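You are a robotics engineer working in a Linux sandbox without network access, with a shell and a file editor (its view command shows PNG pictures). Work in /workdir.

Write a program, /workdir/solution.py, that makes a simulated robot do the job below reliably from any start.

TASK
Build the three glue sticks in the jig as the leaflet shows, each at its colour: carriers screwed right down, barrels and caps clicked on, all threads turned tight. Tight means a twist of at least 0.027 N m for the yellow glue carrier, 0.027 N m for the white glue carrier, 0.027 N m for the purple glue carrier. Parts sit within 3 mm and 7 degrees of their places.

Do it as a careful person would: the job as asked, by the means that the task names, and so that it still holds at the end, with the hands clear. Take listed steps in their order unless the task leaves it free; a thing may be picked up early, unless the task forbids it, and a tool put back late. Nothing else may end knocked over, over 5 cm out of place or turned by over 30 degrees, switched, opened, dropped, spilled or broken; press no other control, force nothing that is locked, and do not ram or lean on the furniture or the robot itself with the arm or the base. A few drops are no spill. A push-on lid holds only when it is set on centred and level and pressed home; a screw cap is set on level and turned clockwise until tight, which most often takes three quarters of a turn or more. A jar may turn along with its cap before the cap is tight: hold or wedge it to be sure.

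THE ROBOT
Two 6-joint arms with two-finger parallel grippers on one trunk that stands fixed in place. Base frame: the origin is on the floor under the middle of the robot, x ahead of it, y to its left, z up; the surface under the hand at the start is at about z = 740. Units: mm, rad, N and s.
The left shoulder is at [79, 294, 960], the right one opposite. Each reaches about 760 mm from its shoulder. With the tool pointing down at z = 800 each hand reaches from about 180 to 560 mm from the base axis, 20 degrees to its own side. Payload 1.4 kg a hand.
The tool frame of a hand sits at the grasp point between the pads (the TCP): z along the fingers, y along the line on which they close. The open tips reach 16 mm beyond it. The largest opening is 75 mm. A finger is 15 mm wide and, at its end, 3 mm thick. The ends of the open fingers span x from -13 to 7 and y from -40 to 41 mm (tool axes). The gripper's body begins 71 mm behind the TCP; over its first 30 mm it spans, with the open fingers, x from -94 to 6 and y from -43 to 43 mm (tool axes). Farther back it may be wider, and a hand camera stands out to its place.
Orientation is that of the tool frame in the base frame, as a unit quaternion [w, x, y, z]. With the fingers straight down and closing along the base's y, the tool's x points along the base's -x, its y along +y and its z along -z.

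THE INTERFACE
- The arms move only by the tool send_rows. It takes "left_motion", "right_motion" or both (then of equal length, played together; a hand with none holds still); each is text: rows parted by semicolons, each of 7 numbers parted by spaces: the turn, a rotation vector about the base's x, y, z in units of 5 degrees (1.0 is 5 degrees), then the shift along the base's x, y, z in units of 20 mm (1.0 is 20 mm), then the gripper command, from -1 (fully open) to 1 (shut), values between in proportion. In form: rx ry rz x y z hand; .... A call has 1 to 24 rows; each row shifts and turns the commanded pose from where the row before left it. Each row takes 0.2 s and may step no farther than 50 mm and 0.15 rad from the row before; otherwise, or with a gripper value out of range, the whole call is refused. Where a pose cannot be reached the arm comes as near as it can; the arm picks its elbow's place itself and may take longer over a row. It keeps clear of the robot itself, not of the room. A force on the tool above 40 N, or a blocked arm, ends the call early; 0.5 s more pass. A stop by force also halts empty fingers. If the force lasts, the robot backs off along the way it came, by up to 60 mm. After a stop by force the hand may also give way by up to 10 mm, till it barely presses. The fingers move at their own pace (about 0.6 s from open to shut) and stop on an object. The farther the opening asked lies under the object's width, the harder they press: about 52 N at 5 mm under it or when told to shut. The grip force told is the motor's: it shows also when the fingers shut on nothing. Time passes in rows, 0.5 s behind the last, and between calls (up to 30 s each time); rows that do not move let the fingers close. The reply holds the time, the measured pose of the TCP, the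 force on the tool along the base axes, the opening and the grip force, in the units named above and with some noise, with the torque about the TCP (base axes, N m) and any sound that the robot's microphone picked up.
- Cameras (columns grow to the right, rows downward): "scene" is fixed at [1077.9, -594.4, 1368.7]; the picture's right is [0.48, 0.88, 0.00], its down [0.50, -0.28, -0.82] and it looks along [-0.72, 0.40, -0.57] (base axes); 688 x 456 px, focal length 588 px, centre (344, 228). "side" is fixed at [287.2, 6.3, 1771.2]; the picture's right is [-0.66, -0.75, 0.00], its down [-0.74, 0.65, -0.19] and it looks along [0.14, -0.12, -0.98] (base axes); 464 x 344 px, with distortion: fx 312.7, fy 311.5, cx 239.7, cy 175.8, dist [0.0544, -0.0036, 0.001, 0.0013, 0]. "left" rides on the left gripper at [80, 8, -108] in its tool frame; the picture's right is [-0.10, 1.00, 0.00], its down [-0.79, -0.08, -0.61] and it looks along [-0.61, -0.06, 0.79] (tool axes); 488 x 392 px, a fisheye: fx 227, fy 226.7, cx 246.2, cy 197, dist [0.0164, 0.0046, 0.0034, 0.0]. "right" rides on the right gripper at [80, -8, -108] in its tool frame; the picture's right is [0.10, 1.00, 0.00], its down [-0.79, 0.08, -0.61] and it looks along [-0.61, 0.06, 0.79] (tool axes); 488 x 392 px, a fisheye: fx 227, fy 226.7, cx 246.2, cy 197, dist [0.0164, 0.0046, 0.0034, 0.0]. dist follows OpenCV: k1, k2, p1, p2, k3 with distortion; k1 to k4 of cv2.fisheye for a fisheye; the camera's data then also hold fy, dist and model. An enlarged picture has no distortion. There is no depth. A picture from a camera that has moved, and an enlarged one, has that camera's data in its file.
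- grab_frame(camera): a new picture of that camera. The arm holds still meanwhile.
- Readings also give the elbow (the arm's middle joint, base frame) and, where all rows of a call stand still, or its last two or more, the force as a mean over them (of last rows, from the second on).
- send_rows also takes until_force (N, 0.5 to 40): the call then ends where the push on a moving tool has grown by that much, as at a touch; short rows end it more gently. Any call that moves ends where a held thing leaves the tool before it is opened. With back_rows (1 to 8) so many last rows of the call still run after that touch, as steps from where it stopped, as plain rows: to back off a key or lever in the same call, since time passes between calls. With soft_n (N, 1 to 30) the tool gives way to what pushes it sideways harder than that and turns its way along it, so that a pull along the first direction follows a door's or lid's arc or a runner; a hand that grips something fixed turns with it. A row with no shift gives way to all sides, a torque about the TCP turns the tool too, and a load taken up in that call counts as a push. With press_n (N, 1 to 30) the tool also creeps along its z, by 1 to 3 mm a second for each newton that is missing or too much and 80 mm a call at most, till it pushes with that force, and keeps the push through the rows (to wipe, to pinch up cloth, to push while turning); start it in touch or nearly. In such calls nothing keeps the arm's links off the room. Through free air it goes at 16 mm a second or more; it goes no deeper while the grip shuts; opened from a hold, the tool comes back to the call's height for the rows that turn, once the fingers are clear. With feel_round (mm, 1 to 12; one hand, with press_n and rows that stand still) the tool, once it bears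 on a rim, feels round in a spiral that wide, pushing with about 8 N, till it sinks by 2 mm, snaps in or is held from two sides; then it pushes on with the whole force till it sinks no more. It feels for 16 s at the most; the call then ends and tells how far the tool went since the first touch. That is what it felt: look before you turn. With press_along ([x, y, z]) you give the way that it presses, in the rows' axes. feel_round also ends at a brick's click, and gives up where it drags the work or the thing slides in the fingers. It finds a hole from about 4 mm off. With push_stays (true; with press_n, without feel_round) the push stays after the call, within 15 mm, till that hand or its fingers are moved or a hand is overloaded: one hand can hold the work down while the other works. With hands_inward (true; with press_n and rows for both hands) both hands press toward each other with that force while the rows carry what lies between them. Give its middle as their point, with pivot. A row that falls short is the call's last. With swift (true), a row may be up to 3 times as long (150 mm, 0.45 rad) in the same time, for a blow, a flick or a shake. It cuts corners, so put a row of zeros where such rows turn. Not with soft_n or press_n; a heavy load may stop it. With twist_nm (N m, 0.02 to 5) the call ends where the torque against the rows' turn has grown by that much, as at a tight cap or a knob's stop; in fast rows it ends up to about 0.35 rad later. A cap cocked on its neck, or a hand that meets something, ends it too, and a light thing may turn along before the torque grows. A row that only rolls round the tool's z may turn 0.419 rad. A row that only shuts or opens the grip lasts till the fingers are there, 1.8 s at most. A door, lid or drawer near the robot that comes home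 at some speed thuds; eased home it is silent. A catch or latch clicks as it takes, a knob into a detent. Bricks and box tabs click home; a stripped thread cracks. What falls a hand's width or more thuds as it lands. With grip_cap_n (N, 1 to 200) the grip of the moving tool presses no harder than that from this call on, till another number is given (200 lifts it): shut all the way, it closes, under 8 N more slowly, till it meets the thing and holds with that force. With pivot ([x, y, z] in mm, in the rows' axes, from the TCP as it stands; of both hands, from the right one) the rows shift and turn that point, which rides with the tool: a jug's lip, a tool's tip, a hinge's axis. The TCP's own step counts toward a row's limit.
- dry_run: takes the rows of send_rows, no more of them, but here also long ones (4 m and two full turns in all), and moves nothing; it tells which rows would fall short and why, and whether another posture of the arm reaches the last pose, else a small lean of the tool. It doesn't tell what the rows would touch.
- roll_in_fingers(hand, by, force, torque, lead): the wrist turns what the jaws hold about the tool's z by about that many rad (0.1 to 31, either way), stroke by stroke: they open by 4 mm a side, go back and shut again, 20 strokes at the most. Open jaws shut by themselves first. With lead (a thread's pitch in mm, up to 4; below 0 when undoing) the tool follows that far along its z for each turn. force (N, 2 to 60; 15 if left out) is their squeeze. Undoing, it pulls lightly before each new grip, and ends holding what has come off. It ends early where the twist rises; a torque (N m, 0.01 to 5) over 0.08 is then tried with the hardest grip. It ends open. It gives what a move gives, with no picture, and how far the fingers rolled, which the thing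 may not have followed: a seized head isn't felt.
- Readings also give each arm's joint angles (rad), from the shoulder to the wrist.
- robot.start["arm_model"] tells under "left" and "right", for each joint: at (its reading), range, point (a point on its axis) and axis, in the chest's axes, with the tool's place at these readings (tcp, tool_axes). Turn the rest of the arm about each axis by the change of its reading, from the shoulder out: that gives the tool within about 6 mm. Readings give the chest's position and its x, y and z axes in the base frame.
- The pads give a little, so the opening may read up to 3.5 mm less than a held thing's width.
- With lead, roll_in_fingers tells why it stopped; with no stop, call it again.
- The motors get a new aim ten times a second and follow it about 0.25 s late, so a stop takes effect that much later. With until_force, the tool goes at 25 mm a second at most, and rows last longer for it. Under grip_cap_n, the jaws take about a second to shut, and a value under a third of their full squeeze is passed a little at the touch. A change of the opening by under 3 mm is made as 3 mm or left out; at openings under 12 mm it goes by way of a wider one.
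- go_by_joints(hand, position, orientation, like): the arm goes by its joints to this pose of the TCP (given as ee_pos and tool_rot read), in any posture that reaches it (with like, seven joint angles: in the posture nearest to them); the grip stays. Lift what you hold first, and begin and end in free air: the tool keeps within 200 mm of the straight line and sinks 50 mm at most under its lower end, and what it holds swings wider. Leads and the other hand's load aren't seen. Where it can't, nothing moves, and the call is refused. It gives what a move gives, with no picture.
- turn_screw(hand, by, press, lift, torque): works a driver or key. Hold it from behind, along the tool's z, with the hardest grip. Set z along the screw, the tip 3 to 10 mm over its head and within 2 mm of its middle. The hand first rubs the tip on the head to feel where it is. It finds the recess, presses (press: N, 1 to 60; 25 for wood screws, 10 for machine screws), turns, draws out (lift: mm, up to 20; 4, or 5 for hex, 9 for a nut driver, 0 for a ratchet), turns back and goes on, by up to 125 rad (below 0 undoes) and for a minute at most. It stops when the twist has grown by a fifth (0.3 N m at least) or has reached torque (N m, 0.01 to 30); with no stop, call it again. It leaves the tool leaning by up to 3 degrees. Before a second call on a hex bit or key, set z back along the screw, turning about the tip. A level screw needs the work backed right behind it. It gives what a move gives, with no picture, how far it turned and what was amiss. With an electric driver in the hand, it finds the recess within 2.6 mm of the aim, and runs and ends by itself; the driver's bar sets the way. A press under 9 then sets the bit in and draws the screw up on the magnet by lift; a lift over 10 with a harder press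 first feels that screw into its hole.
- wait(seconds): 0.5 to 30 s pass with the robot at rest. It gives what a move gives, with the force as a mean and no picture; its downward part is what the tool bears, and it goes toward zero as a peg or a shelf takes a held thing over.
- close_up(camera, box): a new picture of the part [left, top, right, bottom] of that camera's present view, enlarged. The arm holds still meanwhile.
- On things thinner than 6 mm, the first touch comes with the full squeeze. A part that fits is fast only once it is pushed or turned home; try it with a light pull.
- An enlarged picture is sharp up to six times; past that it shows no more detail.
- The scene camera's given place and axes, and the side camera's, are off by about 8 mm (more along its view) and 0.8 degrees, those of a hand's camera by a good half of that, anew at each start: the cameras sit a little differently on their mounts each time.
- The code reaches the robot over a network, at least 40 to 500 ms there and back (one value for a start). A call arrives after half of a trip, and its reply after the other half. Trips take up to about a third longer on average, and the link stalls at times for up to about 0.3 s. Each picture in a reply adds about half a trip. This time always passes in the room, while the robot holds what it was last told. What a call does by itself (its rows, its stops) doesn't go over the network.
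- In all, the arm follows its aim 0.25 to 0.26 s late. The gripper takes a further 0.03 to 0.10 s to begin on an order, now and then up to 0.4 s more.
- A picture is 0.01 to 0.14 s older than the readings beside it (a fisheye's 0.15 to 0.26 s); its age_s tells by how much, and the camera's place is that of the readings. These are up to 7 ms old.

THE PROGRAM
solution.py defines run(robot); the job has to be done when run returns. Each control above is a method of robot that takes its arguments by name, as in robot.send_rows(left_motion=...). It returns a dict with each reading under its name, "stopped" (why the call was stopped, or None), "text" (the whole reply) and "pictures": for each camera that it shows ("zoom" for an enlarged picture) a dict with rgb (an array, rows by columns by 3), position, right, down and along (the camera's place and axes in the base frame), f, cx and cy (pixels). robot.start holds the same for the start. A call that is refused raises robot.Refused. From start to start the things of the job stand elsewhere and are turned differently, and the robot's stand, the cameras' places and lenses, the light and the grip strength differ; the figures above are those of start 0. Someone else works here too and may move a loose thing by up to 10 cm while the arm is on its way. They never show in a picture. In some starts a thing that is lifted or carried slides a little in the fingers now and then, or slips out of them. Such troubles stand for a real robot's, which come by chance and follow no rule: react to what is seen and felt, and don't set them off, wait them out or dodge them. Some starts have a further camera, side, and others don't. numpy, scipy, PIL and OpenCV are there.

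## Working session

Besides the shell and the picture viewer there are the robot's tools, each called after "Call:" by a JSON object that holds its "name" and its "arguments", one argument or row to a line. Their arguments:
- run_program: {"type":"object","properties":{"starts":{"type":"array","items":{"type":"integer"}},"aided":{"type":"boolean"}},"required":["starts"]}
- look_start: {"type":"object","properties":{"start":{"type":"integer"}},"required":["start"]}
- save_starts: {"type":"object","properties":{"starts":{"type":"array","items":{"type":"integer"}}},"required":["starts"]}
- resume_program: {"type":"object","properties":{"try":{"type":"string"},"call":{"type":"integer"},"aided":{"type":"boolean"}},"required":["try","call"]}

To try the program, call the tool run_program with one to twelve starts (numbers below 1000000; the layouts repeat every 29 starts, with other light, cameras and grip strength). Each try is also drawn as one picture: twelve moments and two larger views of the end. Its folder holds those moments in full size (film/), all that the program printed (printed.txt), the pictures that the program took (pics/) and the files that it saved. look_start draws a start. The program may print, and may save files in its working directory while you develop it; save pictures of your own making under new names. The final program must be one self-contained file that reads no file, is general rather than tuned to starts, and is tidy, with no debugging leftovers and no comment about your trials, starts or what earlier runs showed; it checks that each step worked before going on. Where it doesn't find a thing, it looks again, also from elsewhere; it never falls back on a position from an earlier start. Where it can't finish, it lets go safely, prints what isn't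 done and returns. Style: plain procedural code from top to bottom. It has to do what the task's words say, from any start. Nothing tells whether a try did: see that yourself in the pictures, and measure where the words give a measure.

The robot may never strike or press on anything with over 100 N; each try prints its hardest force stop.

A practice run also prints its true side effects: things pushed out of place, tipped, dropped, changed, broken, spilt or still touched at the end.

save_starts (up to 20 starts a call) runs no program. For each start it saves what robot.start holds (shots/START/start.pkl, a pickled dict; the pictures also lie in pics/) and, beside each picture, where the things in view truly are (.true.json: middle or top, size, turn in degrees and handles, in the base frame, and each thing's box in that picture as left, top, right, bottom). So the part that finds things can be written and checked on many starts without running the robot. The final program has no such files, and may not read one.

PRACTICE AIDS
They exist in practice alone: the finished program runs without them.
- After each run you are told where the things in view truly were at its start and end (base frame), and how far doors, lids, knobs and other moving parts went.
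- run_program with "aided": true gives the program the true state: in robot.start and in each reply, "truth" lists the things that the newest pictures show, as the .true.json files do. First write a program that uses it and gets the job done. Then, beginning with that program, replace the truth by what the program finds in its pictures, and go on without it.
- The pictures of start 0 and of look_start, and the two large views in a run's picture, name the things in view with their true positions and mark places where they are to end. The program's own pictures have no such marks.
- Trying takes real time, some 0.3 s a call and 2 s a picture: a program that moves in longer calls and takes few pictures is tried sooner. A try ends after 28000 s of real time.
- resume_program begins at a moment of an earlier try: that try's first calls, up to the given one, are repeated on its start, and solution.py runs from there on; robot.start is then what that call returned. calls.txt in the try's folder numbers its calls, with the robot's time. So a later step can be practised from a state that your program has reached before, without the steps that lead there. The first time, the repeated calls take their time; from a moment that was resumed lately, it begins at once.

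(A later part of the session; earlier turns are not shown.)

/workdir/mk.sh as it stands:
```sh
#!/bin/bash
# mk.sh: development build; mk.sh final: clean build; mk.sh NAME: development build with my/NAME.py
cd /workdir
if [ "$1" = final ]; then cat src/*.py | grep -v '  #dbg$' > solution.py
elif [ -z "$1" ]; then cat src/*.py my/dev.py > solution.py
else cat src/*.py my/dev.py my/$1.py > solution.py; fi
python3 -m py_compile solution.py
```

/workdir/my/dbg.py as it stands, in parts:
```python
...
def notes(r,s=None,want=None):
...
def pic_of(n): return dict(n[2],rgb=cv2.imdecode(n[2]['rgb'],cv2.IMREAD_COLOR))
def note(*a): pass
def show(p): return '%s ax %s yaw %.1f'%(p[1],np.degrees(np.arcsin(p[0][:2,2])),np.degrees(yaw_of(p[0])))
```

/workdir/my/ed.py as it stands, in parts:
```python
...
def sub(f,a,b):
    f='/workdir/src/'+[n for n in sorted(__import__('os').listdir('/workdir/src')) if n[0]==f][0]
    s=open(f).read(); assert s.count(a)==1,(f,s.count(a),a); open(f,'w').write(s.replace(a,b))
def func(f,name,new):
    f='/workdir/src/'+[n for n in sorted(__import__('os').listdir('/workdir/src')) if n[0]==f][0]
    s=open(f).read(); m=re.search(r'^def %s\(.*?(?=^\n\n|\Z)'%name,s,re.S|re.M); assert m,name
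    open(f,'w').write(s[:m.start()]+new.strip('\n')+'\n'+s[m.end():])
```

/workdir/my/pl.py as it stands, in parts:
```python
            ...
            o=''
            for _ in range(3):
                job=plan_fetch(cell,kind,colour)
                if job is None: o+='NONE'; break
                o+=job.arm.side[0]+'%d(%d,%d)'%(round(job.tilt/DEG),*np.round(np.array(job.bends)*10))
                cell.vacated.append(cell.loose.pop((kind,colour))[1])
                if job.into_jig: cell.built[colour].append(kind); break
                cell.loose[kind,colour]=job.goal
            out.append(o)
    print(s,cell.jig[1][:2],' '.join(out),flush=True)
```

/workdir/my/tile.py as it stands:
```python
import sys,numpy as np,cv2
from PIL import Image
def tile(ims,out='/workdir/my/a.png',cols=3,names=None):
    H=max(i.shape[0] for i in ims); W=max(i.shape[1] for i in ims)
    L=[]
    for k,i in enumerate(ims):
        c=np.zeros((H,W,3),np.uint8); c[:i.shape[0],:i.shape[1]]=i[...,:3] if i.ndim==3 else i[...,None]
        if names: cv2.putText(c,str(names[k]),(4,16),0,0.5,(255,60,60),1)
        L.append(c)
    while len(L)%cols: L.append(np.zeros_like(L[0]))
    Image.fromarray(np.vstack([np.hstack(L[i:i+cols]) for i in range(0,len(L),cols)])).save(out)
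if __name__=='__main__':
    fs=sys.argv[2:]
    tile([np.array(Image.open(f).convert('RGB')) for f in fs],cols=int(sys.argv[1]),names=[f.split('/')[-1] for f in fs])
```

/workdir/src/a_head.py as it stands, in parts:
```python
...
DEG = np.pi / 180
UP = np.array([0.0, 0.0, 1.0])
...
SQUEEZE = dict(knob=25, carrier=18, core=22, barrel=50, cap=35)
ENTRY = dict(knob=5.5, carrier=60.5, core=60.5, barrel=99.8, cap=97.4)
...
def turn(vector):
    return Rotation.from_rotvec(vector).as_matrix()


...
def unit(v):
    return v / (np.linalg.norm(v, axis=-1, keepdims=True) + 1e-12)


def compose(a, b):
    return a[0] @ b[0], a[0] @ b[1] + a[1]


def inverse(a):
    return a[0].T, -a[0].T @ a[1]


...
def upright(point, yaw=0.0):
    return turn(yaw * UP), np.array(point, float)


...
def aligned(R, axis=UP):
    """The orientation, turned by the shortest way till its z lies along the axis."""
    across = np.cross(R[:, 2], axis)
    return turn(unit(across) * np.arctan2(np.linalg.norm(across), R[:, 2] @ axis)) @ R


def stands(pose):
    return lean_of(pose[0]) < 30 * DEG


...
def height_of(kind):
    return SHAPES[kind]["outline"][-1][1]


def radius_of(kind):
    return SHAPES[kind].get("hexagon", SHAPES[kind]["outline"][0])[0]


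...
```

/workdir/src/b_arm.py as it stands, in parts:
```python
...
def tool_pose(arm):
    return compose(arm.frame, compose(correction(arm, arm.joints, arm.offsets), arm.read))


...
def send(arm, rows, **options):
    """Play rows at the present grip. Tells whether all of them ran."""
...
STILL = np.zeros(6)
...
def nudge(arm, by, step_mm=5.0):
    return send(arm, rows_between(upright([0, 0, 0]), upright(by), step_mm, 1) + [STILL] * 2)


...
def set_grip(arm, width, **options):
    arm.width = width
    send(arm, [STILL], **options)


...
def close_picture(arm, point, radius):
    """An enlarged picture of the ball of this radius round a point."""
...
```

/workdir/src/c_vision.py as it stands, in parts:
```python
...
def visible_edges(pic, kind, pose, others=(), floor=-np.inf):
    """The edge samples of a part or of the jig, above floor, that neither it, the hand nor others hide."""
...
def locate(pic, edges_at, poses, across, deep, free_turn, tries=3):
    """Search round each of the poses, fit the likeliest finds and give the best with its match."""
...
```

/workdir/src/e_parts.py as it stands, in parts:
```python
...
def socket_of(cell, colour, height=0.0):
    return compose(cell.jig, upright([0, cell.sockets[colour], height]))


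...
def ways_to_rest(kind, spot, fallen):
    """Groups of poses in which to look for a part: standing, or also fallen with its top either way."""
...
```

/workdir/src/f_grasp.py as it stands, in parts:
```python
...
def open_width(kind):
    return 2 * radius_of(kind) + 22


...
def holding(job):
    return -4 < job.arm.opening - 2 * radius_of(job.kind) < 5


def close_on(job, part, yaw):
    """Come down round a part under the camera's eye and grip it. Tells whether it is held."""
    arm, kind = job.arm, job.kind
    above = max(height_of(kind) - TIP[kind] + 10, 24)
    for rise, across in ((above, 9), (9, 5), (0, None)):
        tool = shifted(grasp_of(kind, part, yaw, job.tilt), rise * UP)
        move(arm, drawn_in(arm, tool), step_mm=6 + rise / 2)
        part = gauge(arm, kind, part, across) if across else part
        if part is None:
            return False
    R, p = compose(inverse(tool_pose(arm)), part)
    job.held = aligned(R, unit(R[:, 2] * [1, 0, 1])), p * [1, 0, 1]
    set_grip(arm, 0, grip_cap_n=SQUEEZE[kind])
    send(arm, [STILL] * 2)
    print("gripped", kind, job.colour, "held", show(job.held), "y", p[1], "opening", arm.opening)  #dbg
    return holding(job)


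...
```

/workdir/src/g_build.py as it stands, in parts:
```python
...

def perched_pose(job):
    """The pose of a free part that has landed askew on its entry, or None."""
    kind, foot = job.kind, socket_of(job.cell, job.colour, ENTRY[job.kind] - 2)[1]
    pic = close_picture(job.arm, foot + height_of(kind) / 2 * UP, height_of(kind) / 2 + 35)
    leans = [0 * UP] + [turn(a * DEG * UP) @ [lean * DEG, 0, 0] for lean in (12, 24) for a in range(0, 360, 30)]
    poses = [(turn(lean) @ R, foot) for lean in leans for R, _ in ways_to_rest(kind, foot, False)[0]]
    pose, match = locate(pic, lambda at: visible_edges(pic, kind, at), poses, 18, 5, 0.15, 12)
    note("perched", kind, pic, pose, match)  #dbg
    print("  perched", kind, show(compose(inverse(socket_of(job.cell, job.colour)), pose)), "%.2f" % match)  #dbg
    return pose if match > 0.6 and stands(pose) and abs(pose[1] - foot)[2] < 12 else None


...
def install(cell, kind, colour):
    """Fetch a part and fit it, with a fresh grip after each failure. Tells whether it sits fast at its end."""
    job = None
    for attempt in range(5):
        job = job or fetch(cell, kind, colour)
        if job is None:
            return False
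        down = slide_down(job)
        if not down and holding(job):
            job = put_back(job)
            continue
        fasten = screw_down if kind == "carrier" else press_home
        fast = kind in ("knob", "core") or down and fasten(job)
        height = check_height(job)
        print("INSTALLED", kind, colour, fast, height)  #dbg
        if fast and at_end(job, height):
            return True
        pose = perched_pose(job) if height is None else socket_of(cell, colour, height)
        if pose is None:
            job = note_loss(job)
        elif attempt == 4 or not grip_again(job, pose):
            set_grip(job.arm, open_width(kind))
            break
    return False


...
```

View /workdir/my/a.png

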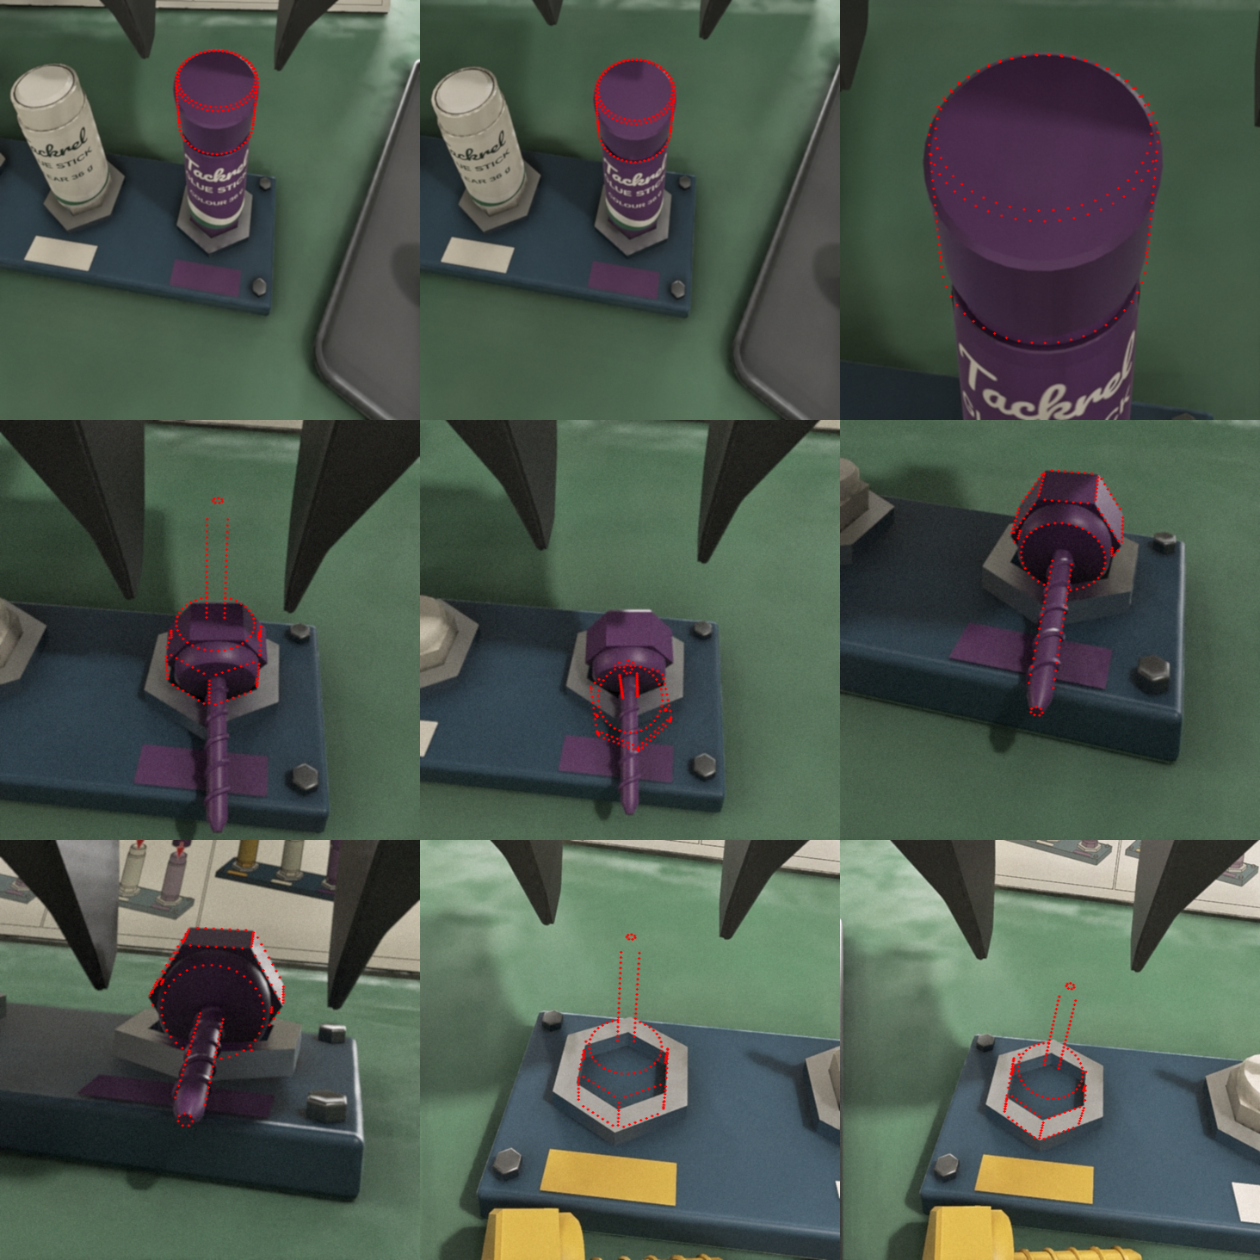

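```bash
cd /workdir && cat my/ed.py && cp -r src my/src_54 && cat > my/x.py <<'E'
from ed import *
func('g','perched_pose','''def stray_pose(job, height):
    """The pose of a free part that is not home: askew on its entry, else at this height on its stick; or None."""
    kind, foot = job.kind, socket_of(job.cell, job.colour, ENTRY[job.kind] - 2)[1]
    on_stick = None if height is None else socket_of(job.cell, job.colour, height)
    if on_stick and height < ENTRY[kind] - 14:
        return on_stick
    pic = close_picture(job.arm, foot + height_of(kind) / 2 * UP, height_of(kind) / 2 + 35)
    leans = [0 * UP] + [turn(a * DEG * UP) @ [lean * DEG, 0, 0] for lean in (12, 24) for a in range(0, 360, 30)]
    poses = [(turn(lean) @ R, foot) for lean in leans for R, _ in ways_to_rest(kind, foot, False)[0]]
    pose, match = locate(pic, lambda at: visible_edges(pic, kind, at), poses, 18, 5, 0.15, 12)
    note("perched", kind, pic, pose, match)  #dbg
    print("  perched", kind, show(compose(inverse(socket_of(job.cell, job.colour)), pose)), "%.2f" % match)  #dbg
    return pose if match > 0.6 and stands(pose) and abs(pose[1] - foot)[2] < 12 else on_stick
''')
sub('g','pose = perched_pose(job) if height is None else socket_of(cell, colour, height)','pose = stray_pose(job, height)')
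sub('f','''    R, p = compose(inverse(tool_pose(arm)), part)
    job.held = aligned(R, unit(R[:, 2] * [1, 0, 1])), p * [1, 0, 1]
    set_grip(arm, 0, grip_cap_n=SQUEEZE[kind])
    send(arm, [STILL] * 2)
    print("gripped", kind, job.colour, "held", show(job.held), "y", p[1], "opening", arm.opening)  #dbg
    return holding(job)
''','''    for _ in range(3):
        R, p = compose(inverse(tool_pose(arm)), part)
        job.held = aligned(R, unit(R[:, 2] * [1, 0, 1])), p * [1, 0, 1]
        set_grip(arm, 0, grip_cap_n=SQUEEZE[kind])
        send(arm, [STILL] * 2)
        print("gripped", kind, job.colour, "held", show(job.held), "y", p[1], "opening", arm.opening)  #dbg
        if holding(job) or arm.opening < 2 * radius_of(kind):
            break
        set_grip(arm, open_width(kind))
        nudge(arm, 4 * UP)
    return holding(job)
''')
sub('f','"""Come down round a part under the camera\'s eye and grip it. Tells whether it is held."""','"""Come down round a part under the camera\'s eye and grip it, higher if the jaws stop wide. Tells if it is held."""')
E
cd my && python3 x.py && cat > t21.py <<'E'
from dbg import *
N=notes(54,231)
ims=[]
for i in (397,399,400):
    n=N[i]; pic=pic_of(n); kind='cap'
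    j=N[398][3]; sock=compose(j,upright([0,-80,0])); foot=sock[1]+95.4*UP
    leans = [0 * UP] + [turn(a * DEG * UP) @ [lean * DEG, 0, 0] for lean in (12, 24) for a in range(0, 360, 30)]
    poses = [(turn(lean) @ R, foot) for lean in leans for R, _ in ways_to_rest(kind, foot, False)[0]]
    pose, match = locate(pic, lambda at: visible_edges(pic, kind, at), poses, 18, 5, 0.15, 12)
    print(show(compose(inverse(sock),pose)),match)
E
python3 t21.py; grep -a -n -E 'CHECKPOINT (cap_purple|knob_purple)' ../runs/054_start231/out.txt ../runs/054_start232/out.txt; grep -n -E '^\s+\[(8[012][0-9]) ' ../runs/054_start231/calls_full.txt | cut -c1-150
```

```text
import re
def sub(f,a,b):
    f='/workdir/src/'+[n for n in sorted(__import__('os').listdir('/workdir/src')) if n[0]==f][0]
    s=open(f).read(); assert s.count(a)==1,(f,s.count(a),a); open(f,'w').write(s.replace(a,b))
def func(f,name,new):
    f='/workdir/src/'+[n for n in sorted(__import__('os').listdir('/workdir/src')) if n[0]==f][0]
    s=open(f).read(); m=re.search(r'^def %s\(.*?(?=^\n\n|\Z)'%name,s,re.S|re.M); assert m,name
    open(f,'w').write(s[:m.start()]+new.strip('\n')+'\n'+s[m.end():])
[ 0.98  1.95 91.18] ax [-17.25  -2.35] yaw 1.0 0.8064516129032258
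[ 1.47  0.89 91.07] ax [-17.02  -2.26] yaw -0.1 0.6774193548387096
[-1.62  1.08 90.52] ax [-11.54  -2.32] yaw -1.4 0.49044585987261147
../runs/054_start231/out.txt:46:CHECKPOINT knob_purple call 110
../runs/054_start231/out.txt:370:CHECKPOINT cap_purple call 801
../runs/054_start231/out.txt:442:CHECKPOINT cap_purple call 938
../runs/054_start232/out.txt:52:CHECKPOINT knob_purple call 119
../runs/054_start232/out.txt:375:CHECKPOINT knob_purple call 837
533:  [800 1625s] send_rows r {} [517.6, -279.5, 820.2] F [0.1, -0.3, -2.0] T [-0.01, 0.0, -0.01] op 45.8 0.1  
534:  [802 1629s] send_rows r {} [470.9, -488.9, 896.6] F [-3.7, 1.1, -0.8] T [0.0, -0.03, 0.01] op 54.7 0.1  
535:  [804 1632s] send_rows r {} [466.4, -487.0, 803.2] F [-1.2, -0.1, 1.5] T [0.01, 0.0, 0.0] op 54.7 0.1  
536:  [806 1635s] send_rows r {} [467.2, -487.2, 782.3] F [-0.4, -0.9, 0.9] T [0.02, 0.02, -0.01] op 54.7 0.0  
537:  [808 1637s] send_rows r {} [468.1, -487.7, 774.2] F [-1.1, 0.1, 1.0] T [0.01, 0.01, 0.01] op 54.7 0.1  
538:  [809 1639s] send_rows r {'grip_cap_n': 35} [468.5, -487.1, 772.7] F [-2.2, 0.2, -0.1] T [-0.03, -0.01, -0.01] op 32.0 32.2  
539:  [810 1641s] send_rows r {} [468.4, -487.3, 772.8] F [-1.6, 1.1, 0.7] T [0.02, 0.03, 0.05] op 32.0 32.3  
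540:  [811 1642s] send_rows r {} [467.6, -487.9, 791.4] F [-0.4, 0.4, -0.6] T [0.03, -0.06, 0.0] op 32.0 32.3  
541:  [813 1648s] send_rows r {} [519.1, -279.3, 907.4] F [-3.1, 0.5, -0.8] T [0.02, -0.05, -0.02] op 32.0 31.5  
542:  [815 1650s] send_rows r {} [517.9, -278.2, 902.5] F [1.4, -0.2, 0.2] T [0.01, 0.04, 0.02] op 32.0 32.9  
543:  [816 1652s] send_rows r {} [517.9, -278.3, 902.6] F [-0.4, 0.7, 0.5] T [-0.01, 0.04, 0.01] op 37.0 0.1  
544:  [817 1653s] send_rows r {} [518.0, -278.3, 902.6] F [0.6, -1.4, -0.5] T [-0.01, 0.03, 0.01] op 37.0 0.1  
545:  [818 1655s] send_rows r {} [518.3, -278.7, 902.6] F [-1.5, 0.1, -0.2] T [-0.02, 0.03, 0.01] op 0.0 37.6  
546:  [819 1657s] send_rows r {} [520.6, -278.8, 896.0] F [-3.4, -0.2, 2.5] T [-0.04, -0.05, 0.03] op 0.0 37.6  
547:  [820 1658s] send_rows r {} [520.2, -278.3, 895.5] F [1.1, -0.7, 3.9] T [-0.01, -0.05, 0.0] op 47.4 0.7  
548:  [821 1660s] send_rows r {} [518.3, -278.1, 902.9] F [-0.6, -0.1, -0.5] T [0.02, 0.01, 0.02] op 47.4 0.0  
549:  [823 1663s] send_rows r {} [510.4, -279.7, 935.2] F [0.6, 0.3, -0.1] T [0.01, -0.03, -0.02] op 47.4 0.1  
550:  [825 1664s] send_rows r {} [510.6, -279.7, 936.5] F [-2.0, 0.4, -1.0] T [0.02, 0.0, 0.03] op 55.2 0.1  
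551:  [826 1666s] send_rows r {} [517.6, -282.2, 900.0] F [-0.3, 0.4, 1.1] T [-0.03, 0.03, -0.03] op 55.2 0.0  
552:  [828 1668s] send_rows r {} [517.6, -282.2, 899.9] F [0.2, 1.3, 1.3] T [0.02, 0.0, -0.01] op 55.2 0.1  
553:  [829 1670s] send_rows r {} [499.7, -416.7, 893.3] F [-1.7, 1.7, -0.6] T [-0.03, 0.01, -0.02] op 55.2 0.0  
```

```bash
cd /workdir && ./mk.sh r4
```

```text
(no output)
```

Call:
{"name": "run_program", "arguments": {
  "starts": [231,232,233,234,235,236]
}}

```text
start 231: the program ran to its end; ended at 2501 s after 1259 calls; force stops 0; side effects: none; picture: runs/055_start231/film.png
truly, at the start (base frame, mm): yellow twist knob middle [506.0, 68.0, 774.0], turned -101.0 degrees; yellow glue core middle [571.0, -20.0, 778.0], turned -101.0 degrees; white twist knob middle [493.0, -5.0, 774.0], turned -101.0 degrees; white glue core middle [599.0, 127.0, 778.0], turned -101.0 degrees; purple twist knob middle [520.0, 142.0, 774.0], turned -101.0 degrees; purple glue core middle [585.0, 54.0, 778.0], turned -101.0 degrees; yellow glue carrier middle [414.0, 9.0, 750.0], turned -101.0 degrees; yellow stick barrel middle [573.0, -528.0, 786.0], turned -115.0 degrees; yellow sample cap middle [437.0, -548.0, 758.0], turned -115.0 degrees; white glue carrier middle [428.0, 83.0, 750.0], turned -101.0 degrees; white stick barrel middle [605.0, -460.0, 786.0], turned -115.0 degrees; white sample cap middle [501.0, -412.0, 758.0], turned -115.0 degrees; purple glue carrier middle [441.0, 157.0, 750.0], turned -101.0 degrees; purple stick barrel middle [541.0, -596.0, 786.0], turned -115.0 degrees; purple sample cap middle [469.0, -480.0, 758.0], turned -115.0 degrees; kitting tray middle [506.0, 68.0, 745.0], turned -101.0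 degrees
truly, at the end (base frame, mm): yellow twist knob middle [520.0, -120.0, 782.0], turned -151.0 degrees; yellow glue core middle [519.0, -121.0, 818.0], turned -106.0 degrees; white twist knob middle [520.0, -200.0, 783.0], turned 90.0 degrees; white glue core middle [519.0, -200.0, 818.0], turned -152.0 degrees; purple twist knob middle [572.0, -246.0, 762.0], turned 58.0 degrees; purple glue core middle [619.0, -270.0, 756.0], turned -13.0 degrees; yellow glue carrier middle [520.0, -120.0, 778.0], turned 59.0 degrees; yellow stick barrel middle [520.0, -120.0, 808.0], turned -69.0 degrees; yellow sample cap middle [519.0, -120.0, 851.0], turned -59.0 degrees; white glue carrier middle [520.0, -200.0, 778.0], turned 45.0 degrees; white stick barrel middle [520.0, -200.0, 808.0], turned -88.0 degrees; white sample cap middle [520.0, -200.0, 851.0], turned -89.0 degrees; purple glue carrier middle [568.0, -244.0, 763.0], turned -122.0 degrees; purple stick barrel middle [594.0, -257.0, 759.0], turned -69.0 degrees; purple sample cap middle [525.0, -276.0, 772.0], turned -103.0 degrees; kitting tray middle [519.0, -503.0, 745.0], turned -115.0 degrees

start 232: the program ran to its end; ended at 1746 s after 1061 calls; force stops 0; side effects: none; picture: runs/055_start232/film.png
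truly, at the start (base frame, mm): yellow twist knob middle [476.0, 78.0, 774.0], turned -111.0 degrees; yellow glue core middle [523.0, -21.0, 778.0], turned -111.0 degrees; white twist knob middle [449.0, 8.0, 774.0], turned -111.0 degrees; white glue core middle [578.0, 118.0, 778.0], turned -111.0 degrees; purple twist knob middle [503.0, 147.0, 774.0], turned -111.0 degrees; purple glue core middle [550.0, 49.0, 778.0], turned -111.0 degrees; yellow glue carrier middle [374.0, 37.0, 750.0], turned -111.0 degrees; yellow stick barrel middle [500.0, -552.0, 786.0], turned -103.0 degrees; yellow sample cap middle [371.0, -599.0, 758.0], turned -103.0 degrees; white glue carrier middle [401.0, 107.0, 750.0], turned -111.0 degrees; white stick barrel middle [516.0, -479.0, 786.0], turned -103.0 degrees; white sample cap middle [404.0, -453.0, 758.0], turned -103.0 degrees; purple glue carrier middle [429.0, 177.0, 750.0], turned -111.0 degrees; purple stick barrel middle [483.0, -625.0, 786.0], turned -103.0 degrees; purple sample cap middle [388.0, -526.0, 758.0], turned -103.0 degrees; kitting tray middle [441.0, -538.0, 745.0], turned -103.0 degrees
truly, at the end (base frame, mm): yellow twist knob middle [469.0, -120.0, 783.0], turned -150.0 degrees; yellow glue core middle [469.0, -121.0, 818.0], turned -119.0 degrees; white twist knob middle [470.0, -200.0, 782.0], turned -149.0 degrees; white glue core middle [470.0, -200.0, 818.0], turned -152.0 degrees; purple twist knob middle [469.0, -280.0, 783.0], turned 90.0 degrees; purple glue core middle [469.0, -281.0, 818.0], turned -167.0 degrees; yellow glue carrier middle [469.0, -120.0, 778.0], turned 45.0 degrees; yellow stick barrel middle [469.0, -120.0, 808.0], turned -49.0 degrees; yellow sample cap middle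 [469.0, -120.0, 851.0], turned -34.0 degrees; white glue carrier middle [470.0, -200.0, 778.0], turned 31.0 degrees; white stick barrel middle [470.0, -200.0, 808.0], turned -46.0 degrees; white sample cap middle [470.0, -200.0, 850.0], turned -64.0 degrees; purple glue carrier middle [469.0, -280.0, 778.0], turned -3.0 degrees; purple stick barrel middle [469.0, -280.0, 808.0], turned -62.0 degrees; purple sample cap middle [469.0, -280.0, 851.0], turned -64.0 degrees; kitting tray middle [441.0, -538.0, 745.0], turned -103.0 degrees

start 233: the program ran to its end; ended at 1415 s after 879 calls; force stops 0; side effects: none; picture: runs/055_start233/film.png
truly, at the start (base frame, mm): yellow twist knob middle [522.0, 172.0, 774.0], turned -110.0 degrees; yellow glue core middle [571.0, 74.0, 778.0], turned -110.0 degrees; white twist knob middle [496.0, 102.0, 774.0], turned -110.0 degrees; white glue core middle [624.0, 215.0, 778.0], turned -110.0 degrees; purple twist knob middle [549.0, 243.0, 774.0], turned -110.0 degrees; purple glue core middle [597.0, 144.0, 778.0], turned -110.0 degrees; yellow glue carrier middle [421.0, 130.0, 750.0], turned -110.0 degrees; yellow stick barrel middle [539.0, -377.0, 786.0], turned -96.0 degrees; yellow sample cap middle [417.0, -439.0, 758.0], turned -96.0 degrees; white glue carrier middle [448.0, 200.0, 750.0], turned -110.0 degrees; white stick barrel middle [547.0, -302.0, 786.0], turned -96.0 degrees; white sample cap middle [433.0, -290.0, 758.0], turned -96.0 degrees; purple glue carrier middle [474.0, 271.0, 750.0], turned -110.0 degrees; purple stick barrel middle [531.0, -452.0, 786.0], turned -96.0 degrees; purple sample cap middle [425.0, -364.0, 758.0], turned -96.0 degrees; kitting tray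 middle [480.0, -370.0, 745.0], turned -96.0 degrees
truly, at the end (base frame, mm): yellow twist knob middle [585.0, -14.0, 750.0], turned 2.0 degrees; yellow glue core middle [571.0, 74.0, 778.0], turned -110.0 degrees; white twist knob middle [520.0, -100.0, 782.0], turned -150.0 degrees; white glue core middle [520.0, -101.0, 818.0], turned -158.0 degrees; purple twist knob middle [519.0, -180.0, 783.0], turned -150.0 degrees; purple glue core middle [520.0, -181.0, 818.0], turned -158.0 degrees; yellow glue carrier middle [421.0, 130.0, 750.0], turned -110.0 degrees; yellow stick barrel middle [539.0, -377.0, 786.0], turned -96.0 degrees; yellow sample cap middle [417.0, -439.0, 758.0], turned -96.0 degrees; white glue carrier middle [520.0, -100.0, 778.0], turned 34.0 degrees; white stick barrel middle [519.0, -100.0, 808.0], turned -72.0 degrees; white sample cap middle [519.0, -100.0, 850.0], turned -74.0 degrees; purple glue carrier middle [519.0, -180.0, 778.0], turned 8.0 degrees; purple stick barrel middle [519.0, -180.0, 808.0], turned -63.0 degrees; purple sample cap middle [519.0, -180.0, 851.0], turned -64.0 degrees; kitting tray middle [480.0, -370.0, 745.0], turned -96.0 degrees

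start 234: the program ran to its end; ended at 1512 s after 958 calls; force stops 0; side effects: none; picture: runs/055_start234/film.png
truly, at the start (base frame, mm): yellow twist knob middle [391.0, 172.0, 774.0], turned -66.0 degrees; yellow glue core middle [495.0, 137.0, 778.0], turned -66.0 degrees; white twist knob middle [423.0, 104.0, 774.0], turned -66.0 degrees; white glue core middle [433.0, 273.0, 778.0], turned -66.0 degrees; purple twist knob middle [360.0, 240.0, 774.0], turned -66.0 degrees; purple glue core middle [464.0, 205.0, 778.0], turned -66.0 degrees; yellow glue carrier middle [350.0, 70.0, 750.0], turned -66.0 degrees; yellow stick barrel middle [460.0, -398.0, 786.0], turned -102.0 degrees; yellow sample cap middle [331.0, -447.0, 758.0], turned -102.0 degrees; white glue carrier middle [319.0, 139.0, 750.0], turned -66.0 degrees; white stick barrel middle [476.0, -324.0, 786.0], turned -102.0 degrees; white sample cap middle [363.0, -300.0, 758.0], turned -102.0 degrees; purple glue carrier middle [288.0, 207.0, 750.0], turned -66.0 degrees; purple stick barrel middle [444.0, -471.0, 786.0], turned -102.0 degrees; purple sample cap middle [347.0, -373.0, 758.0], turned -102.0 degrees; kitting tray middle [401.0, -385.0, 745.0], turned -102.0 degrees
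truly, at the end (base frame, mm): yellow twist knob middle [420.0, -20.0, 782.0], turned -90.0 degrees; yellow glue core middle [419.0, -20.0, 818.0], turned -103.0 degrees; white twist knob middle [419.0, -100.0, 783.0], turned -90.0 degrees; white glue core middle [419.0, -100.0, 818.0], turned -121.0 degrees; purple twist knob middle [420.0, -180.0, 783.0], turned -152.0 degrees; purple glue core middle [420.0, -181.0, 818.0], turned -132.0 degrees; yellow glue carrier middle [420.0, -20.0, 778.0], turned 101.0 degrees; yellow stick barrel middle [420.0, -20.0, 808.0], turned -53.0 degrees; yellow sample cap middle [420.0, -20.0, 851.0], turned -35.0 degrees; white glue carrier middle [419.0, -100.0, 778.0], turned 83.0 degrees; white stick barrel middle [420.0, -100.0, 808.0], turned -70.0 degrees; white sample cap middle [420.0, -100.0, 851.0], turned -71.0 degrees; purple glue carrier middle [420.0, -180.0, 778.0], turned 62.0 degrees; purple stick barrel middle [420.0, -180.0, 808.0], turned -59.0 degrees; purple sample cap middle [420.0, -180.0, 851.0], turned -69.0 degrees; kitting tray middle [401.0, -385.0, 745.0], turned -102.0 degrees

start 235: the program ran to its end; ended at 1776 s after 1008 calls; force stops 0; side effects: wj white cap on the floor; picture: runs/055_start235/film.png
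truly, at the start (base frame, mm): yellow twist knob middle [465.0, 26.0, 774.0], turned -74.0 degrees; yellow glue core middle [562.0, -24.0, 778.0], turned -74.0 degrees; white twist knob middle [485.0, -46.0, 774.0], turned -74.0 degrees; white glue core middle [521.0, 121.0, 778.0], turned -74.0 degrees; purple twist knob middle [444.0, 98.0, 774.0], turned -74.0 degrees; purple glue core middle [541.0, 49.0, 778.0], turned -74.0 degrees; yellow glue carrier middle [409.0, -68.0, 750.0], turned -74.0 degrees; yellow stick barrel middle [521.0, -604.0, 786.0], turned -107.0 degrees; yellow sample cap middle [389.0, -643.0, 758.0], turned -107.0 degrees; white glue carrier middle [388.0, 4.0, 750.0], turned -74.0 degrees; white stick barrel middle [542.0, -533.0, 786.0], turned -107.0 degrees; white sample cap middle [432.0, -499.0, 758.0], turned -107.0 degrees; purple glue carrier middle [367.0, 76.0, 750.0], turned -74.0 degrees; purple stick barrel middle [499.0, -676.0, 786.0], turned -107.0 degrees; purple sample cap middle [411.0, -571.0, 758.0], turned -107.0 degrees; kitting tray middle [465.0, 26.0, 745.0], turned -74.0 degrees
truly, at the end (base frame, mm): yellow twist knob middle [520.0, -220.0, 783.0], turned -90.0 degrees; yellow glue core middle [520.0, -221.0, 818.0], turned -93.0 degrees; white twist knob middle [485.0, -326.0, 769.0], turned -5.0 degrees; white glue core middle [444.0, -331.0, 759.0], turned 93.0 degrees; purple twist knob middle [519.0, -380.0, 783.0], turned -150.0 degrees; purple glue core middle [519.0, -381.0, 818.0], turned -121.0 degrees; yellow glue carrier middle [520.0, -220.0, 778.0], turned 81.0 degrees; yellow stick barrel middle [520.0, -220.0, 808.0], turned -62.0 degrees; yellow sample cap middle [520.0, -220.0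, 851.0], turned -48.0 degrees; white glue carrier middle [489.0, -326.0, 770.0], turned -110.0 degrees; white stick barrel middle [460.0, -329.0, 763.0], turned -38.0 degrees; white sample cap middle [-1485.0, -212.0, 14.0], turned 37.0 degrees; purple glue carrier middle [519.0, -380.0, 778.0], turned 43.0 degrees; purple stick barrel middle [519.0, -380.0, 808.0], turned -75.0 degrees; purple sample cap middle [519.0, -380.0, 851.0], turned -78.0 degrees; kitting tray middle [463.0, -587.0, 745.0], turned -107.0 degrees

start 236: the program ran to its end; ended at 1642 s after 966 calls; force stops 0; side effects: none; picture: runs/055_start236/film.png
truly, at the start (base frame, mm): yellow twist knob middle [381.0, 183.0, 774.0], turned -65.0 degrees; yellow glue core middle [486.0, 150.0, 778.0], turned -65.0 degrees; white twist knob middle [413.0, 116.0, 774.0], turned -65.0 degrees; white glue core middle [422.0, 285.0, 778.0], turned -65.0 degrees; purple twist knob middle [349.0, 251.0, 774.0], turned -65.0 degrees; purple glue core middle [454.0, 218.0, 778.0], turned -65.0 degrees; yellow glue carrier middle [341.0, 82.0, 750.0], turned -65.0 degrees; yellow stick barrel middle [456.0, -467.0, 786.0], turned -89.0 degrees; yellow sample cap middle [343.0, -544.0, 758.0], turned -89.0 degrees; white glue carrier middle [309.0, 149.0, 750.0], turned -65.0 degrees; white stick barrel middle [454.0, -392.0, 786.0], turned -89.0 degrees; white sample cap middle [339.0, -394.0, 758.0], turned -89.0 degrees; purple glue carrier middle [277.0, 217.0, 750.0], turned -65.0 degrees; purple stick barrel middle [458.0, -541.0, 786.0], turned -89.0 degrees; purple sample cap middle [341.0, -469.0, 758.0], turned -89.0 degrees; kitting tray middle [381.0, 183.0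, 745.0], turned -65.0 degrees
truly, at the end (base frame, mm): yellow twist knob middle [420.0, -70.0, 783.0], turned -91.0 degrees; yellow glue core middle [420.0, -70.0, 818.0], turned -107.0 degrees; white twist knob middle [420.0, -150.0, 783.0], turned -91.0 degrees; purple twist knob middle [420.0, -230.0, 783.0], turned -152.0 degrees; purple glue core middle [420.0, -230.0, 818.0], turned -136.0 degrees; yellow glue carrier middle [420.0, -70.0, 778.0], turned 92.0 degrees; yellow stick barrel middle [420.0, -70.0, 808.0], turned -33.0 degrees; yellow sample cap middle [420.0, -70.0, 851.0], turned -15.0 degrees; white glue carrier middle [420.0, -150.0, 778.0], turned 75.0 degrees; white stick barrel middle [420.0, -150.0, 808.0], turned -52.0 degrees; white sample cap middle [420.0, -150.0, 851.0], turned -46.0 degrees; purple glue carrier middle [420.0, -230.0, 778.0], turned 56.0 degrees; purple stick barrel middle [420.0, -231.0, 808.0], turned -39.0 degrees; purple sample cap middle [404.0, -193.0, 766.0], turned 58.0 degrees; kitting tray middle [396.0, -468.0, 745.0], turned -89.0 degrees
```

```bash
cd /workdir; for s in 231 232 233 234 235 236; do echo == $s; grep -a -E '!!|DROPS|perched|Not done|END|Traceback' runs/055_start$s/out.txt | cut -c1-160 | uniq -c; done
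```

```text
== 231
      1 DROPS {('barrel', 'white'): 10.0, ('knob', 'white'): 10.0, ('cap', 'purple'): 10.0}
      1 !! DROPPED ('knob', 'white') at [ 504.89 -206.35  812.04] extra 10.0
      1 #27   perched knob [-1.72  6.8   5.03] ax [-26.08 -10.54] yaw -2.7 0.42
      1 !! lost knob white [ 497.71 -207.56  844.97] 40.5
      1 !! DROPPED ('barrel', 'white') at [ 501.23 -206.77  918.04] extra 10.0
      1 !! grip again barrel white [ 507.5  -206.44  776.97] ax [-0.05 -0.03] yaw -0.5
      1 !! DROPPED ('cap', 'purple') at [ 501.1  -285.63  900.72] extra 10.0
      1 #436   perched cap [-0.36 -0.07 91.99] ax [-13.89   4.54] yaw -3.1 0.75
      1 !! grip again cap purple [ 505.78 -286.92  846.17] ax [-13.87   4.63] yaw -3.5
      1 !! put back cap purple
      1 #468   perched cap [  3.23  -6.59 115.99] ax [14.49 -0.02] yaw 0.4 0.35
      1 !! lost cap purple [ 499.46 -285.54  875.07] 46.7
      2 !! gone ('cap', 'purple')
      2 !! no plan
      1 Not done on the purple stick: cap.
      1 END real 2953 cpu 380 sim 2500 calls 1259
== 232
      1 DROPS {('knob', 'purple'): 10.0, ('barrel', 'white'): 0.0, ('core', 'white'): 0.0}
      1 !! DROPPED ('knob', 'purple') at [ 461.27 -275.15  808.17] extra 10.0
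      1 #72   perched knob [-3.65 -2.57 -2.11] ax [-22.52  10.78] yaw 0.4 0.48
      1 !! lost knob purple [ 454.79 -275.55  838.44] 41.5
      1 !! not gripped
      1 !! DROPPED ('core', 'white') at [ 461.54 -200.02  870.81] extra 0.0
      1 !! DROPPED ('barrel', 'white') at [ 460.9  -198.77  904.13] extra 0.0
      1 !! grip again barrel white [ 464.77 -196.69  775.09] ax [-0.05 -0.07] yaw 0.6
      1 END real 2072 cpu 106 sim 1746 calls 1061
== 233
      1 DROPS {('carrier', 'white'): 10.0, ('knob', 'yellow'): 10.0, ('core', 'yellow'): 0.0}
      1 !! DROPPED ('knob', 'yellow') at [507.82 -19.64 809.05] extra 10.0
      1 #51   perched knob [-4.11 -7.08 -3.13] ax [ 6.61 10.75] yaw -2.0 0.59
      1 !! grip again knob yellow [514.41 -16.95 751.15] ax [-0.04 -0.07] yaw 0.7
      1 !! DROPPED ('carrier', 'white') at [510.44 -98.89 855.31] extra 10.0
      1 !! grip again carrier white [514.49 -96.74 797.42] ax [-0.04 -0.04] yaw 0.7
      1 !! no plan
      1 Not done on the yellow stick: knob, carrier, core, barrel, cap.
      1 END real 1620 cpu 96 sim 1415 calls 879
== 234
      1 DROPS {('core', 'yellow'): 0.0, ('knob', 'yellow'): 10.0, ('barrel', 'yellow'): 0.0}
      1 !! DROPPED ('knob', 'yellow') at [411.79 -20.26 806.75] extra 10.0
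      1 !! DROPPED ('core', 'yellow') at [411.75 -16.75 870.71] extra 0.0
      1 !! DROPPED ('barrel', 'yellow') at [412.   -17.02 904.4 ] extra 0.0
      1 !! grip again barrel yellow [417.02 -14.6  771.84] ax [ 0.   -0.11] yaw 0.4
      1 END real 1810 cpu 70 sim 1512 calls 958
== 235
      1 DROPS {('barrel', 'purple'): 0.0, ('cap', 'white'): 0.0, ('core', 'white'): 0.0}
      1 !! DROPPED ('core', 'white') at [ 509.26 -301.55  871.73] extra 0.0
      1 !! DROPPED ('barrel', 'purple') at [ 506.57 -381.43  899.95] extra 0.0
      1 !! grip again barrel purple [ 513.61 -382.95  772.31] ax [-0.02  0.11] yaw -0.4
      1 !! DROPPED ('cap', 'white') at [ 510.65 -304.11  888.09] extra 0.0
      1 #436   perched cap [  9.99 -13.38 111.79] ax [27.06 -4.35] yaw -0.3 0.23
      1 !! lost cap white [ 504.49 -305.3   930.34] 47.5
      4 !! gone ('cap', 'white')
      1 Not done on the white stick: cap.
      1 END real 2155 cpu 172 sim 1776 calls 1008
== 236
      1 DROPS {('carrier', 'white'): 10.0, ('cap', 'purple'): 10.0, ('barrel', 'purple'): 10.0}
      1 !! DROPPED ('carrier', 'white') at [ 418.19 -155.8   857.7 ] extra 10.0
      1 !! grip again carrier white [ 421.95 -155.12  797.19] ax [-0.08 -0.06] yaw -0.3
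      1 !! DROPPED ('barrel', 'purple') at [ 419.53 -234.74  914.71] extra 10.0
      1 !! grip again barrel purple [ 421.31 -234.4   769.62] ax [-0.02  0.03] yaw -0.0
      1 !! DROPPED ('cap', 'purple') at [ 416.42 -234.74  896.58] extra 10.0
      1 #452   perched cap [-6.79 -0.49 77.14] ax [-10.1   -1.74] yaw 0.5 0.42
      1 !! lost cap purple [ 411.81 -236.81  929.53] 46.8
      2 !! no plan
      1 Not done on the purple stick: cap.
      1 END real 1900 cpu 84 sim 1642 calls 966
```

```bash
cd /workdir && for d in runs/0[3-5]*; do f=$d/out.txt; [ -f $f ] || continue; if ! grep -aq DROP $f; then e=$(grep -a -E '^END' $f | awk '{print $9}'); echo "$d calls=$e $(grep -a -E '!! (lost|put back|grip again|unseen|not gripped|no plan)|Not done' $f | cut -c1-60 | tr '\n' ';' | cut -c1-200)"; fi; done | awk '{split($2,a,"="); if (a[2]>600) print}' | cut -c1-230
```

```text
runs/031_start12 calls=1200 
runs/031_start14 calls=866 !! lost carrier yellow [554.66 -32.78 820.04] 37.8;!! lost carrier white [ 554.93 -111.96  804.96] 38.2;!! no plan;!! no plan;Not done on the yellow stick: carrier, core, barrel, cap.;Not done on the 
runs/031_start30 calls=1089 
runs/031_start37 calls=1152 !! not gripped;
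runs/031_start40 calls=1182 
runs/031_start41 calls=936 
runs/031_start43 calls=1176 !! lost carrier yellow [557.51 -29.89 828.16] 37.8;!! not gripped;Not done on the yellow stick: carrier, core, barrel, cap.;Not done on the white stick: barrel, cap.;
runs/031_start50 calls=1008 
runs/037_start101 calls=1365 Not done on the yellow stick: core, barrel, cap.;Not done on the white stick: core, barrel, cap.;Not done on the purple stick: core, barrel, cap.;
runs/037_start14 calls=1312 !! not gripped;Not done on the white stick: core, barrel, cap.;
runs/037_start22 calls=1007 
runs/037_start23 calls=1013 
runs/037_start24 calls=1004 
runs/037_start26 calls=1118 
runs/037_start27 calls=1059 !! not gripped;
runs/037_start35 calls=1066 
runs/037_start36 calls=1021 
runs/037_start39 calls=979 
runs/037_start44 calls=1176 
runs/037_start72 calls=1327 Not done on the yellow stick: core, barrel, cap.;
runs/038_start101 calls=1227 !! not gripped;
runs/038_start14 calls=1253 
runs/038_start43 calls=1236 
runs/038_start72 calls=1299 !! not gripped;
runs/039_start12 calls=1270 
runs/039_start51 calls=1123 
runs/039_start53 calls=1061 
runs/039_start58 calls=1059 
runs/039_start59 calls=1252 
runs/039_start6 calls=1234 !! lost core yellow [512.03 -69.65 897.8 ] 0.0;Not done on the yellow stick: core, barrel, cap.;
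runs/039_start60 calls=1046 
runs/039_start61 calls=946 
runs/039_start64 calls=1144 
runs/039_start66 calls=1218 
runs/039_start69 calls=1424 !! not gripped;!! grip again barrel yellow 20.359284314764636;!! lost barrel yellow [563.08 -21.49 810.72] 45.8;Not done on the yellow stick: barrel, cap.;
runs/039_start70 calls=1022 
runs/045_start209 calls=1166 
runs/045_start210 calls=1187 !! not gripped;
runs/045_start211 calls=1255 
runs/045_start212 calls=1031 !! not gripped;
runs/045_start213 calls=1116 
runs/045_start214 calls=1242 !! lost carrier white [ 550.18 -118.16  835.08] 38.0;!! no plan;!! not gripped;!! not gripped;!! no plan;Not done on the white stick: carrier, core, barrel, cap.;
runs/045_start215 calls=1084 !! not gripped;
runs/045_start217 calls=1234 
runs/045_start218 calls=1378 !! lost knob white [ 458.69 -103.42  781.65] 0.0;
runs/045_start219 calls=990 
runs/045_start220 calls=1037 
runs/050_start214 calls=1232 
runs/050_start216 calls=1030 
runs/050_start221 calls=1083 
runs/050_start222 calls=1076 
runs/050_start223 calls=1055 
runs/050_start224 calls=1106 
runs/050_start225 calls=995 
runs/050_start226 calls=1024 
runs/050_start227 calls=990 
runs/050_start228 calls=998 
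runs/050_start229 calls=964 
runs/050_start230 calls=1067 
```

```bash
cd /workdir && awk '/DROPPED \(.cap/{p=1} p' runs/055_start231/out.txt | cut -c1-200 | head -32; echo; awk '/DROPPED \(.knob/{p=1} p' runs/055_start233/out.txt | cut -c1-200 | head -24
```

```text
!! DROPPED ('cap', 'purple') at [ 501.1  -285.63  900.72] extra 10.0
#432 #433   free cap [-1.43  2.03 88.83] lean [-0.06  0.14] m 0.98 0.41
#434 #435   free cap [-2.39  2.14 88.95] lean [-0.01  0.02] m 0.98 0.39
INSTALLED cap purple False None
#436   perched cap [-0.36 -0.07 91.99] ax [-13.89   4.54] yaw -3.1 0.75
!! grip again cap purple [ 505.78 -286.92  846.17] ax [-13.87   4.63] yaw -3.5
#437 gauge cap [ 506.7  -286.18  844.66] ax [-14.72   4.51] yaw -3.6 0.93
#438 gauge cap [ 506.62 -287.73  844.75] ax [-14.79   4.49] yaw -3.6 0.88
gripped cap purple held [ 4.89  0.   25.71] ax [-0.45  0.  ] yaw -4.9 y 0.0021736587249847616 opening 32.2
#439 #440   sight [11.8  -0.18 78.9 ] lean [-35.69  -3.19] yaw -1.6 m 0.98 0.66 held [-3.05 -0.09 39.45] F [-2.7  0.4 -0.5]
  [907 1825s] send_rows r {} [581.3, -278.5, 901.6] F [-8.4, -1.2, 17.8] T [-0.04, -0.83, 0.01] op 32.2 32.9  right hand out of reach, approached as far as the arm can: row 9 (row 9: joint 4 at its en
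!! put back cap purple
#441 lifted [-3.05 -0.09 39.45] ax [23.69 -1.53] yaw -12.2 False
  [911 1835s] send_rows r {} [427.0, -466.3, 826.1] F [-10.7, 4.7, -1.6] T [-0.32, -0.72, -0.02] op 32.0 31.7  right hand out of reach, approached as far as the arm can: row 8 (row 8: joint 4 at its e
set down [ 386.25 -455.7   778.54] goal [ 452.93 -487.59  744.25] lean 1.6 steps 9 force -0.9 [ 1.5 -1.3 -0.7]
  [927 1860s] send_rows r {} [426.4, -466.7, 823.9] F [2.5, -0.8, -1.9] T [-0.31, -0.58, 0.02] op 46.9 0.1  right hand out of reach, approached as far as the arm can: row 2 (row 2: joint 4 at its end 
== plan cap purple right [ 15.   -25.49   1.64  15.  ] [ 505.66 -287.39  836.75] t 1859.7
#442 seen right [('cap', 'purple', 65, [426.0, -474.0, 741.0])]
== plan cap purple right [ 15.   -25.42   1.64  15.  ] [ 505.66 -287.39  836.75] t 1863.4
#443 seen right [('cap', 'purple', 67, [426.0, -474.0, 741.0]), ('cap', 'white', 57, [485.0, -420.0, 745.0])]
#444 gauge cap [ 423.89 -471.95  744.53] ax [0.99 0.12] yaw -0.0 0.73
#445 gauge cap [ 425.14 -471.79  744.02] ax [ 0.89 -0.15] yaw 0.0 0.68
gripped cap purple held [ 4.92 -0.   25.43] ax [-16.44  -0.  ] yaw 25.5 y -0.37619721162485575 opening 31.7
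#446 lifted [ 4.81  0.14 24.93] ax [-17.2    0.34] yaw 23.2 0.78
#447 lifted [ 5.34 -0.03 23.71] ax [-16.9   0.6] yaw 21.4 0.75
#448 #449   sight [ -0.83  -1.27 110.03] lean [0.75 0.08] yaw 27.7 m 0.98 0.71 held [ 5.05  0.07 24.19] F [ 0.2  0.6 -0.2]
#450 #451   sight [ -0.93  -0.73 106.5 ] lean [1.26 0.02] yaw 27.7 m 0.98 0.73 held [ 5.09  0.08 24.12] F [-4.2  0.3 -1.2]
#452 #453   sight [  0.08  -0.22 100.67] lean [ 0.26 -0.32] yaw 27.8 m 0.98 0.75 held [ 5.25  0.06 24.01] F [ 3.7 -0.2 -0.1]
#454 #455   sight [ 1.25  0.24 93.29] lean [ 0.2  -0.66] yaw 27.7 m 0.97 0.73 held [ 5.23  0.06 24.03] F [ 0.8 -0.1  1.5]
#456 #457   sight [-0.34  0.29 85.94] lean [ 0.11 -0.97] yaw 27.8 m 0.97 0.72 held [ 5.23  0.13 24.01] F [0.3 0.  1.4]
#458 #459   sight [-4.8  -0.39 81.18] lean [ 1.13 -0.65] yaw 27.7 m 0.97 0.80 held [ 5.19  0.11 24.13] F [ 0.2  1.  -0.8]
#460 #461   sight [-7.16 -0.62 76.82] lean [ 2.18 -0.49] yaw 27.7 m 0.97 0.74 held [ 5.44  0.12 23.83] F [-0.5 -1.1  0.8]

!! DROPPED ('knob', 'yellow') at [507.82 -19.64 809.05] extra 10.0
#47 #48   free knob [ 0.12 -0.19 -4.31] lean [-0.03  0.01] m 0.98 0.43
#49 #50   free knob [ 0.1  -0.11 -2.53] lean [ 0.02 -0.01] m 0.97 0.46
INSTALLED knob yellow True -2.52723219407585
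#51   perched knob [-4.11 -7.08 -3.13] ax [ 6.61 10.75] yaw -2.0 0.59
!! grip again knob yellow [514.41 -16.95 751.15] ax [-0.04 -0.07] yaw 0.7
#52 gauge knob [513.32 -19.42 749.44] ax [-0.11  0.07] yaw 0.4 0.47
CHECKPOINT knob_purple call 148
== plan knob purple left [ 15.   -26.97 -45.07  15.  ] [412.88 -53.61 741.6 ] t 208.1
#53 seen left [('core', 'white', 30, [612.0, 224.0, 740.0]), ('knob', 'purple', 63, [539.0, 250.0, 742.0])]
#54 gauge knob [537.65 250.9  741.81] ax [-0.03 -0.46] yaw 40.3 0.77
#55 gauge knob [538.14 250.12 741.84] ax [ 0.06 -0.55] yaw 40.5 0.89
gripped knob purple held [ 2.72 -0.   24.53] ax [-15.25  -0.  ] yaw 60.1 y -0.5243392550083286 opening 25.9
#56 lifted [ 2.2  -0.   23.58] ax [-15.26  -0.33] yaw 62.6 0.90
#57 lifted [ 2.11 -0.   23.74] ax [-15.23  -0.33] yaw 62.7 0.88
set down [414.48 -52.77 739.66] goal [412.88 -53.61 741.6 ] lean 0.1 steps 6 force 1.5 [-4.   3.   2.7]
== plan knob purple right [15.   15.14  0.67 15.  ] [ 516.28 -176.94  753.89] t 253.3
#58 seen right [('knob', 'purple', 72, [414.0, -49.0, 741.0])]
#59 gauge knob [413.37 -48.06 740.95] ax [-0.11 -0.27] yaw 15.4 0.85
#60 gauge knob [413.38 -48.3  741.05] ax [-0.06 -0.22] yaw 15.3 0.90
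gripped knob purple held [ 3.59  0.   25.59] ax [-14.88  -0.  ] yaw 0.1 y 0.1294465277985637 opening 25.9
#61 lifted [ 3.17  0.04 25.51] ax [-14.8   -0.34] yaw 2.8 0.90
#62 lifted [ 2.83  0.1  26.05] ax [-14.85  -0.35] yaw 3.0 0.82
#63 #64   sight [ 1.42 -0.61 21.19] lean [0.55 0.05] yaw 0.1 m 0.92 0.84 held [ 3.01  0.11 25.82] F [-0.4 -0.7  0.6]
```

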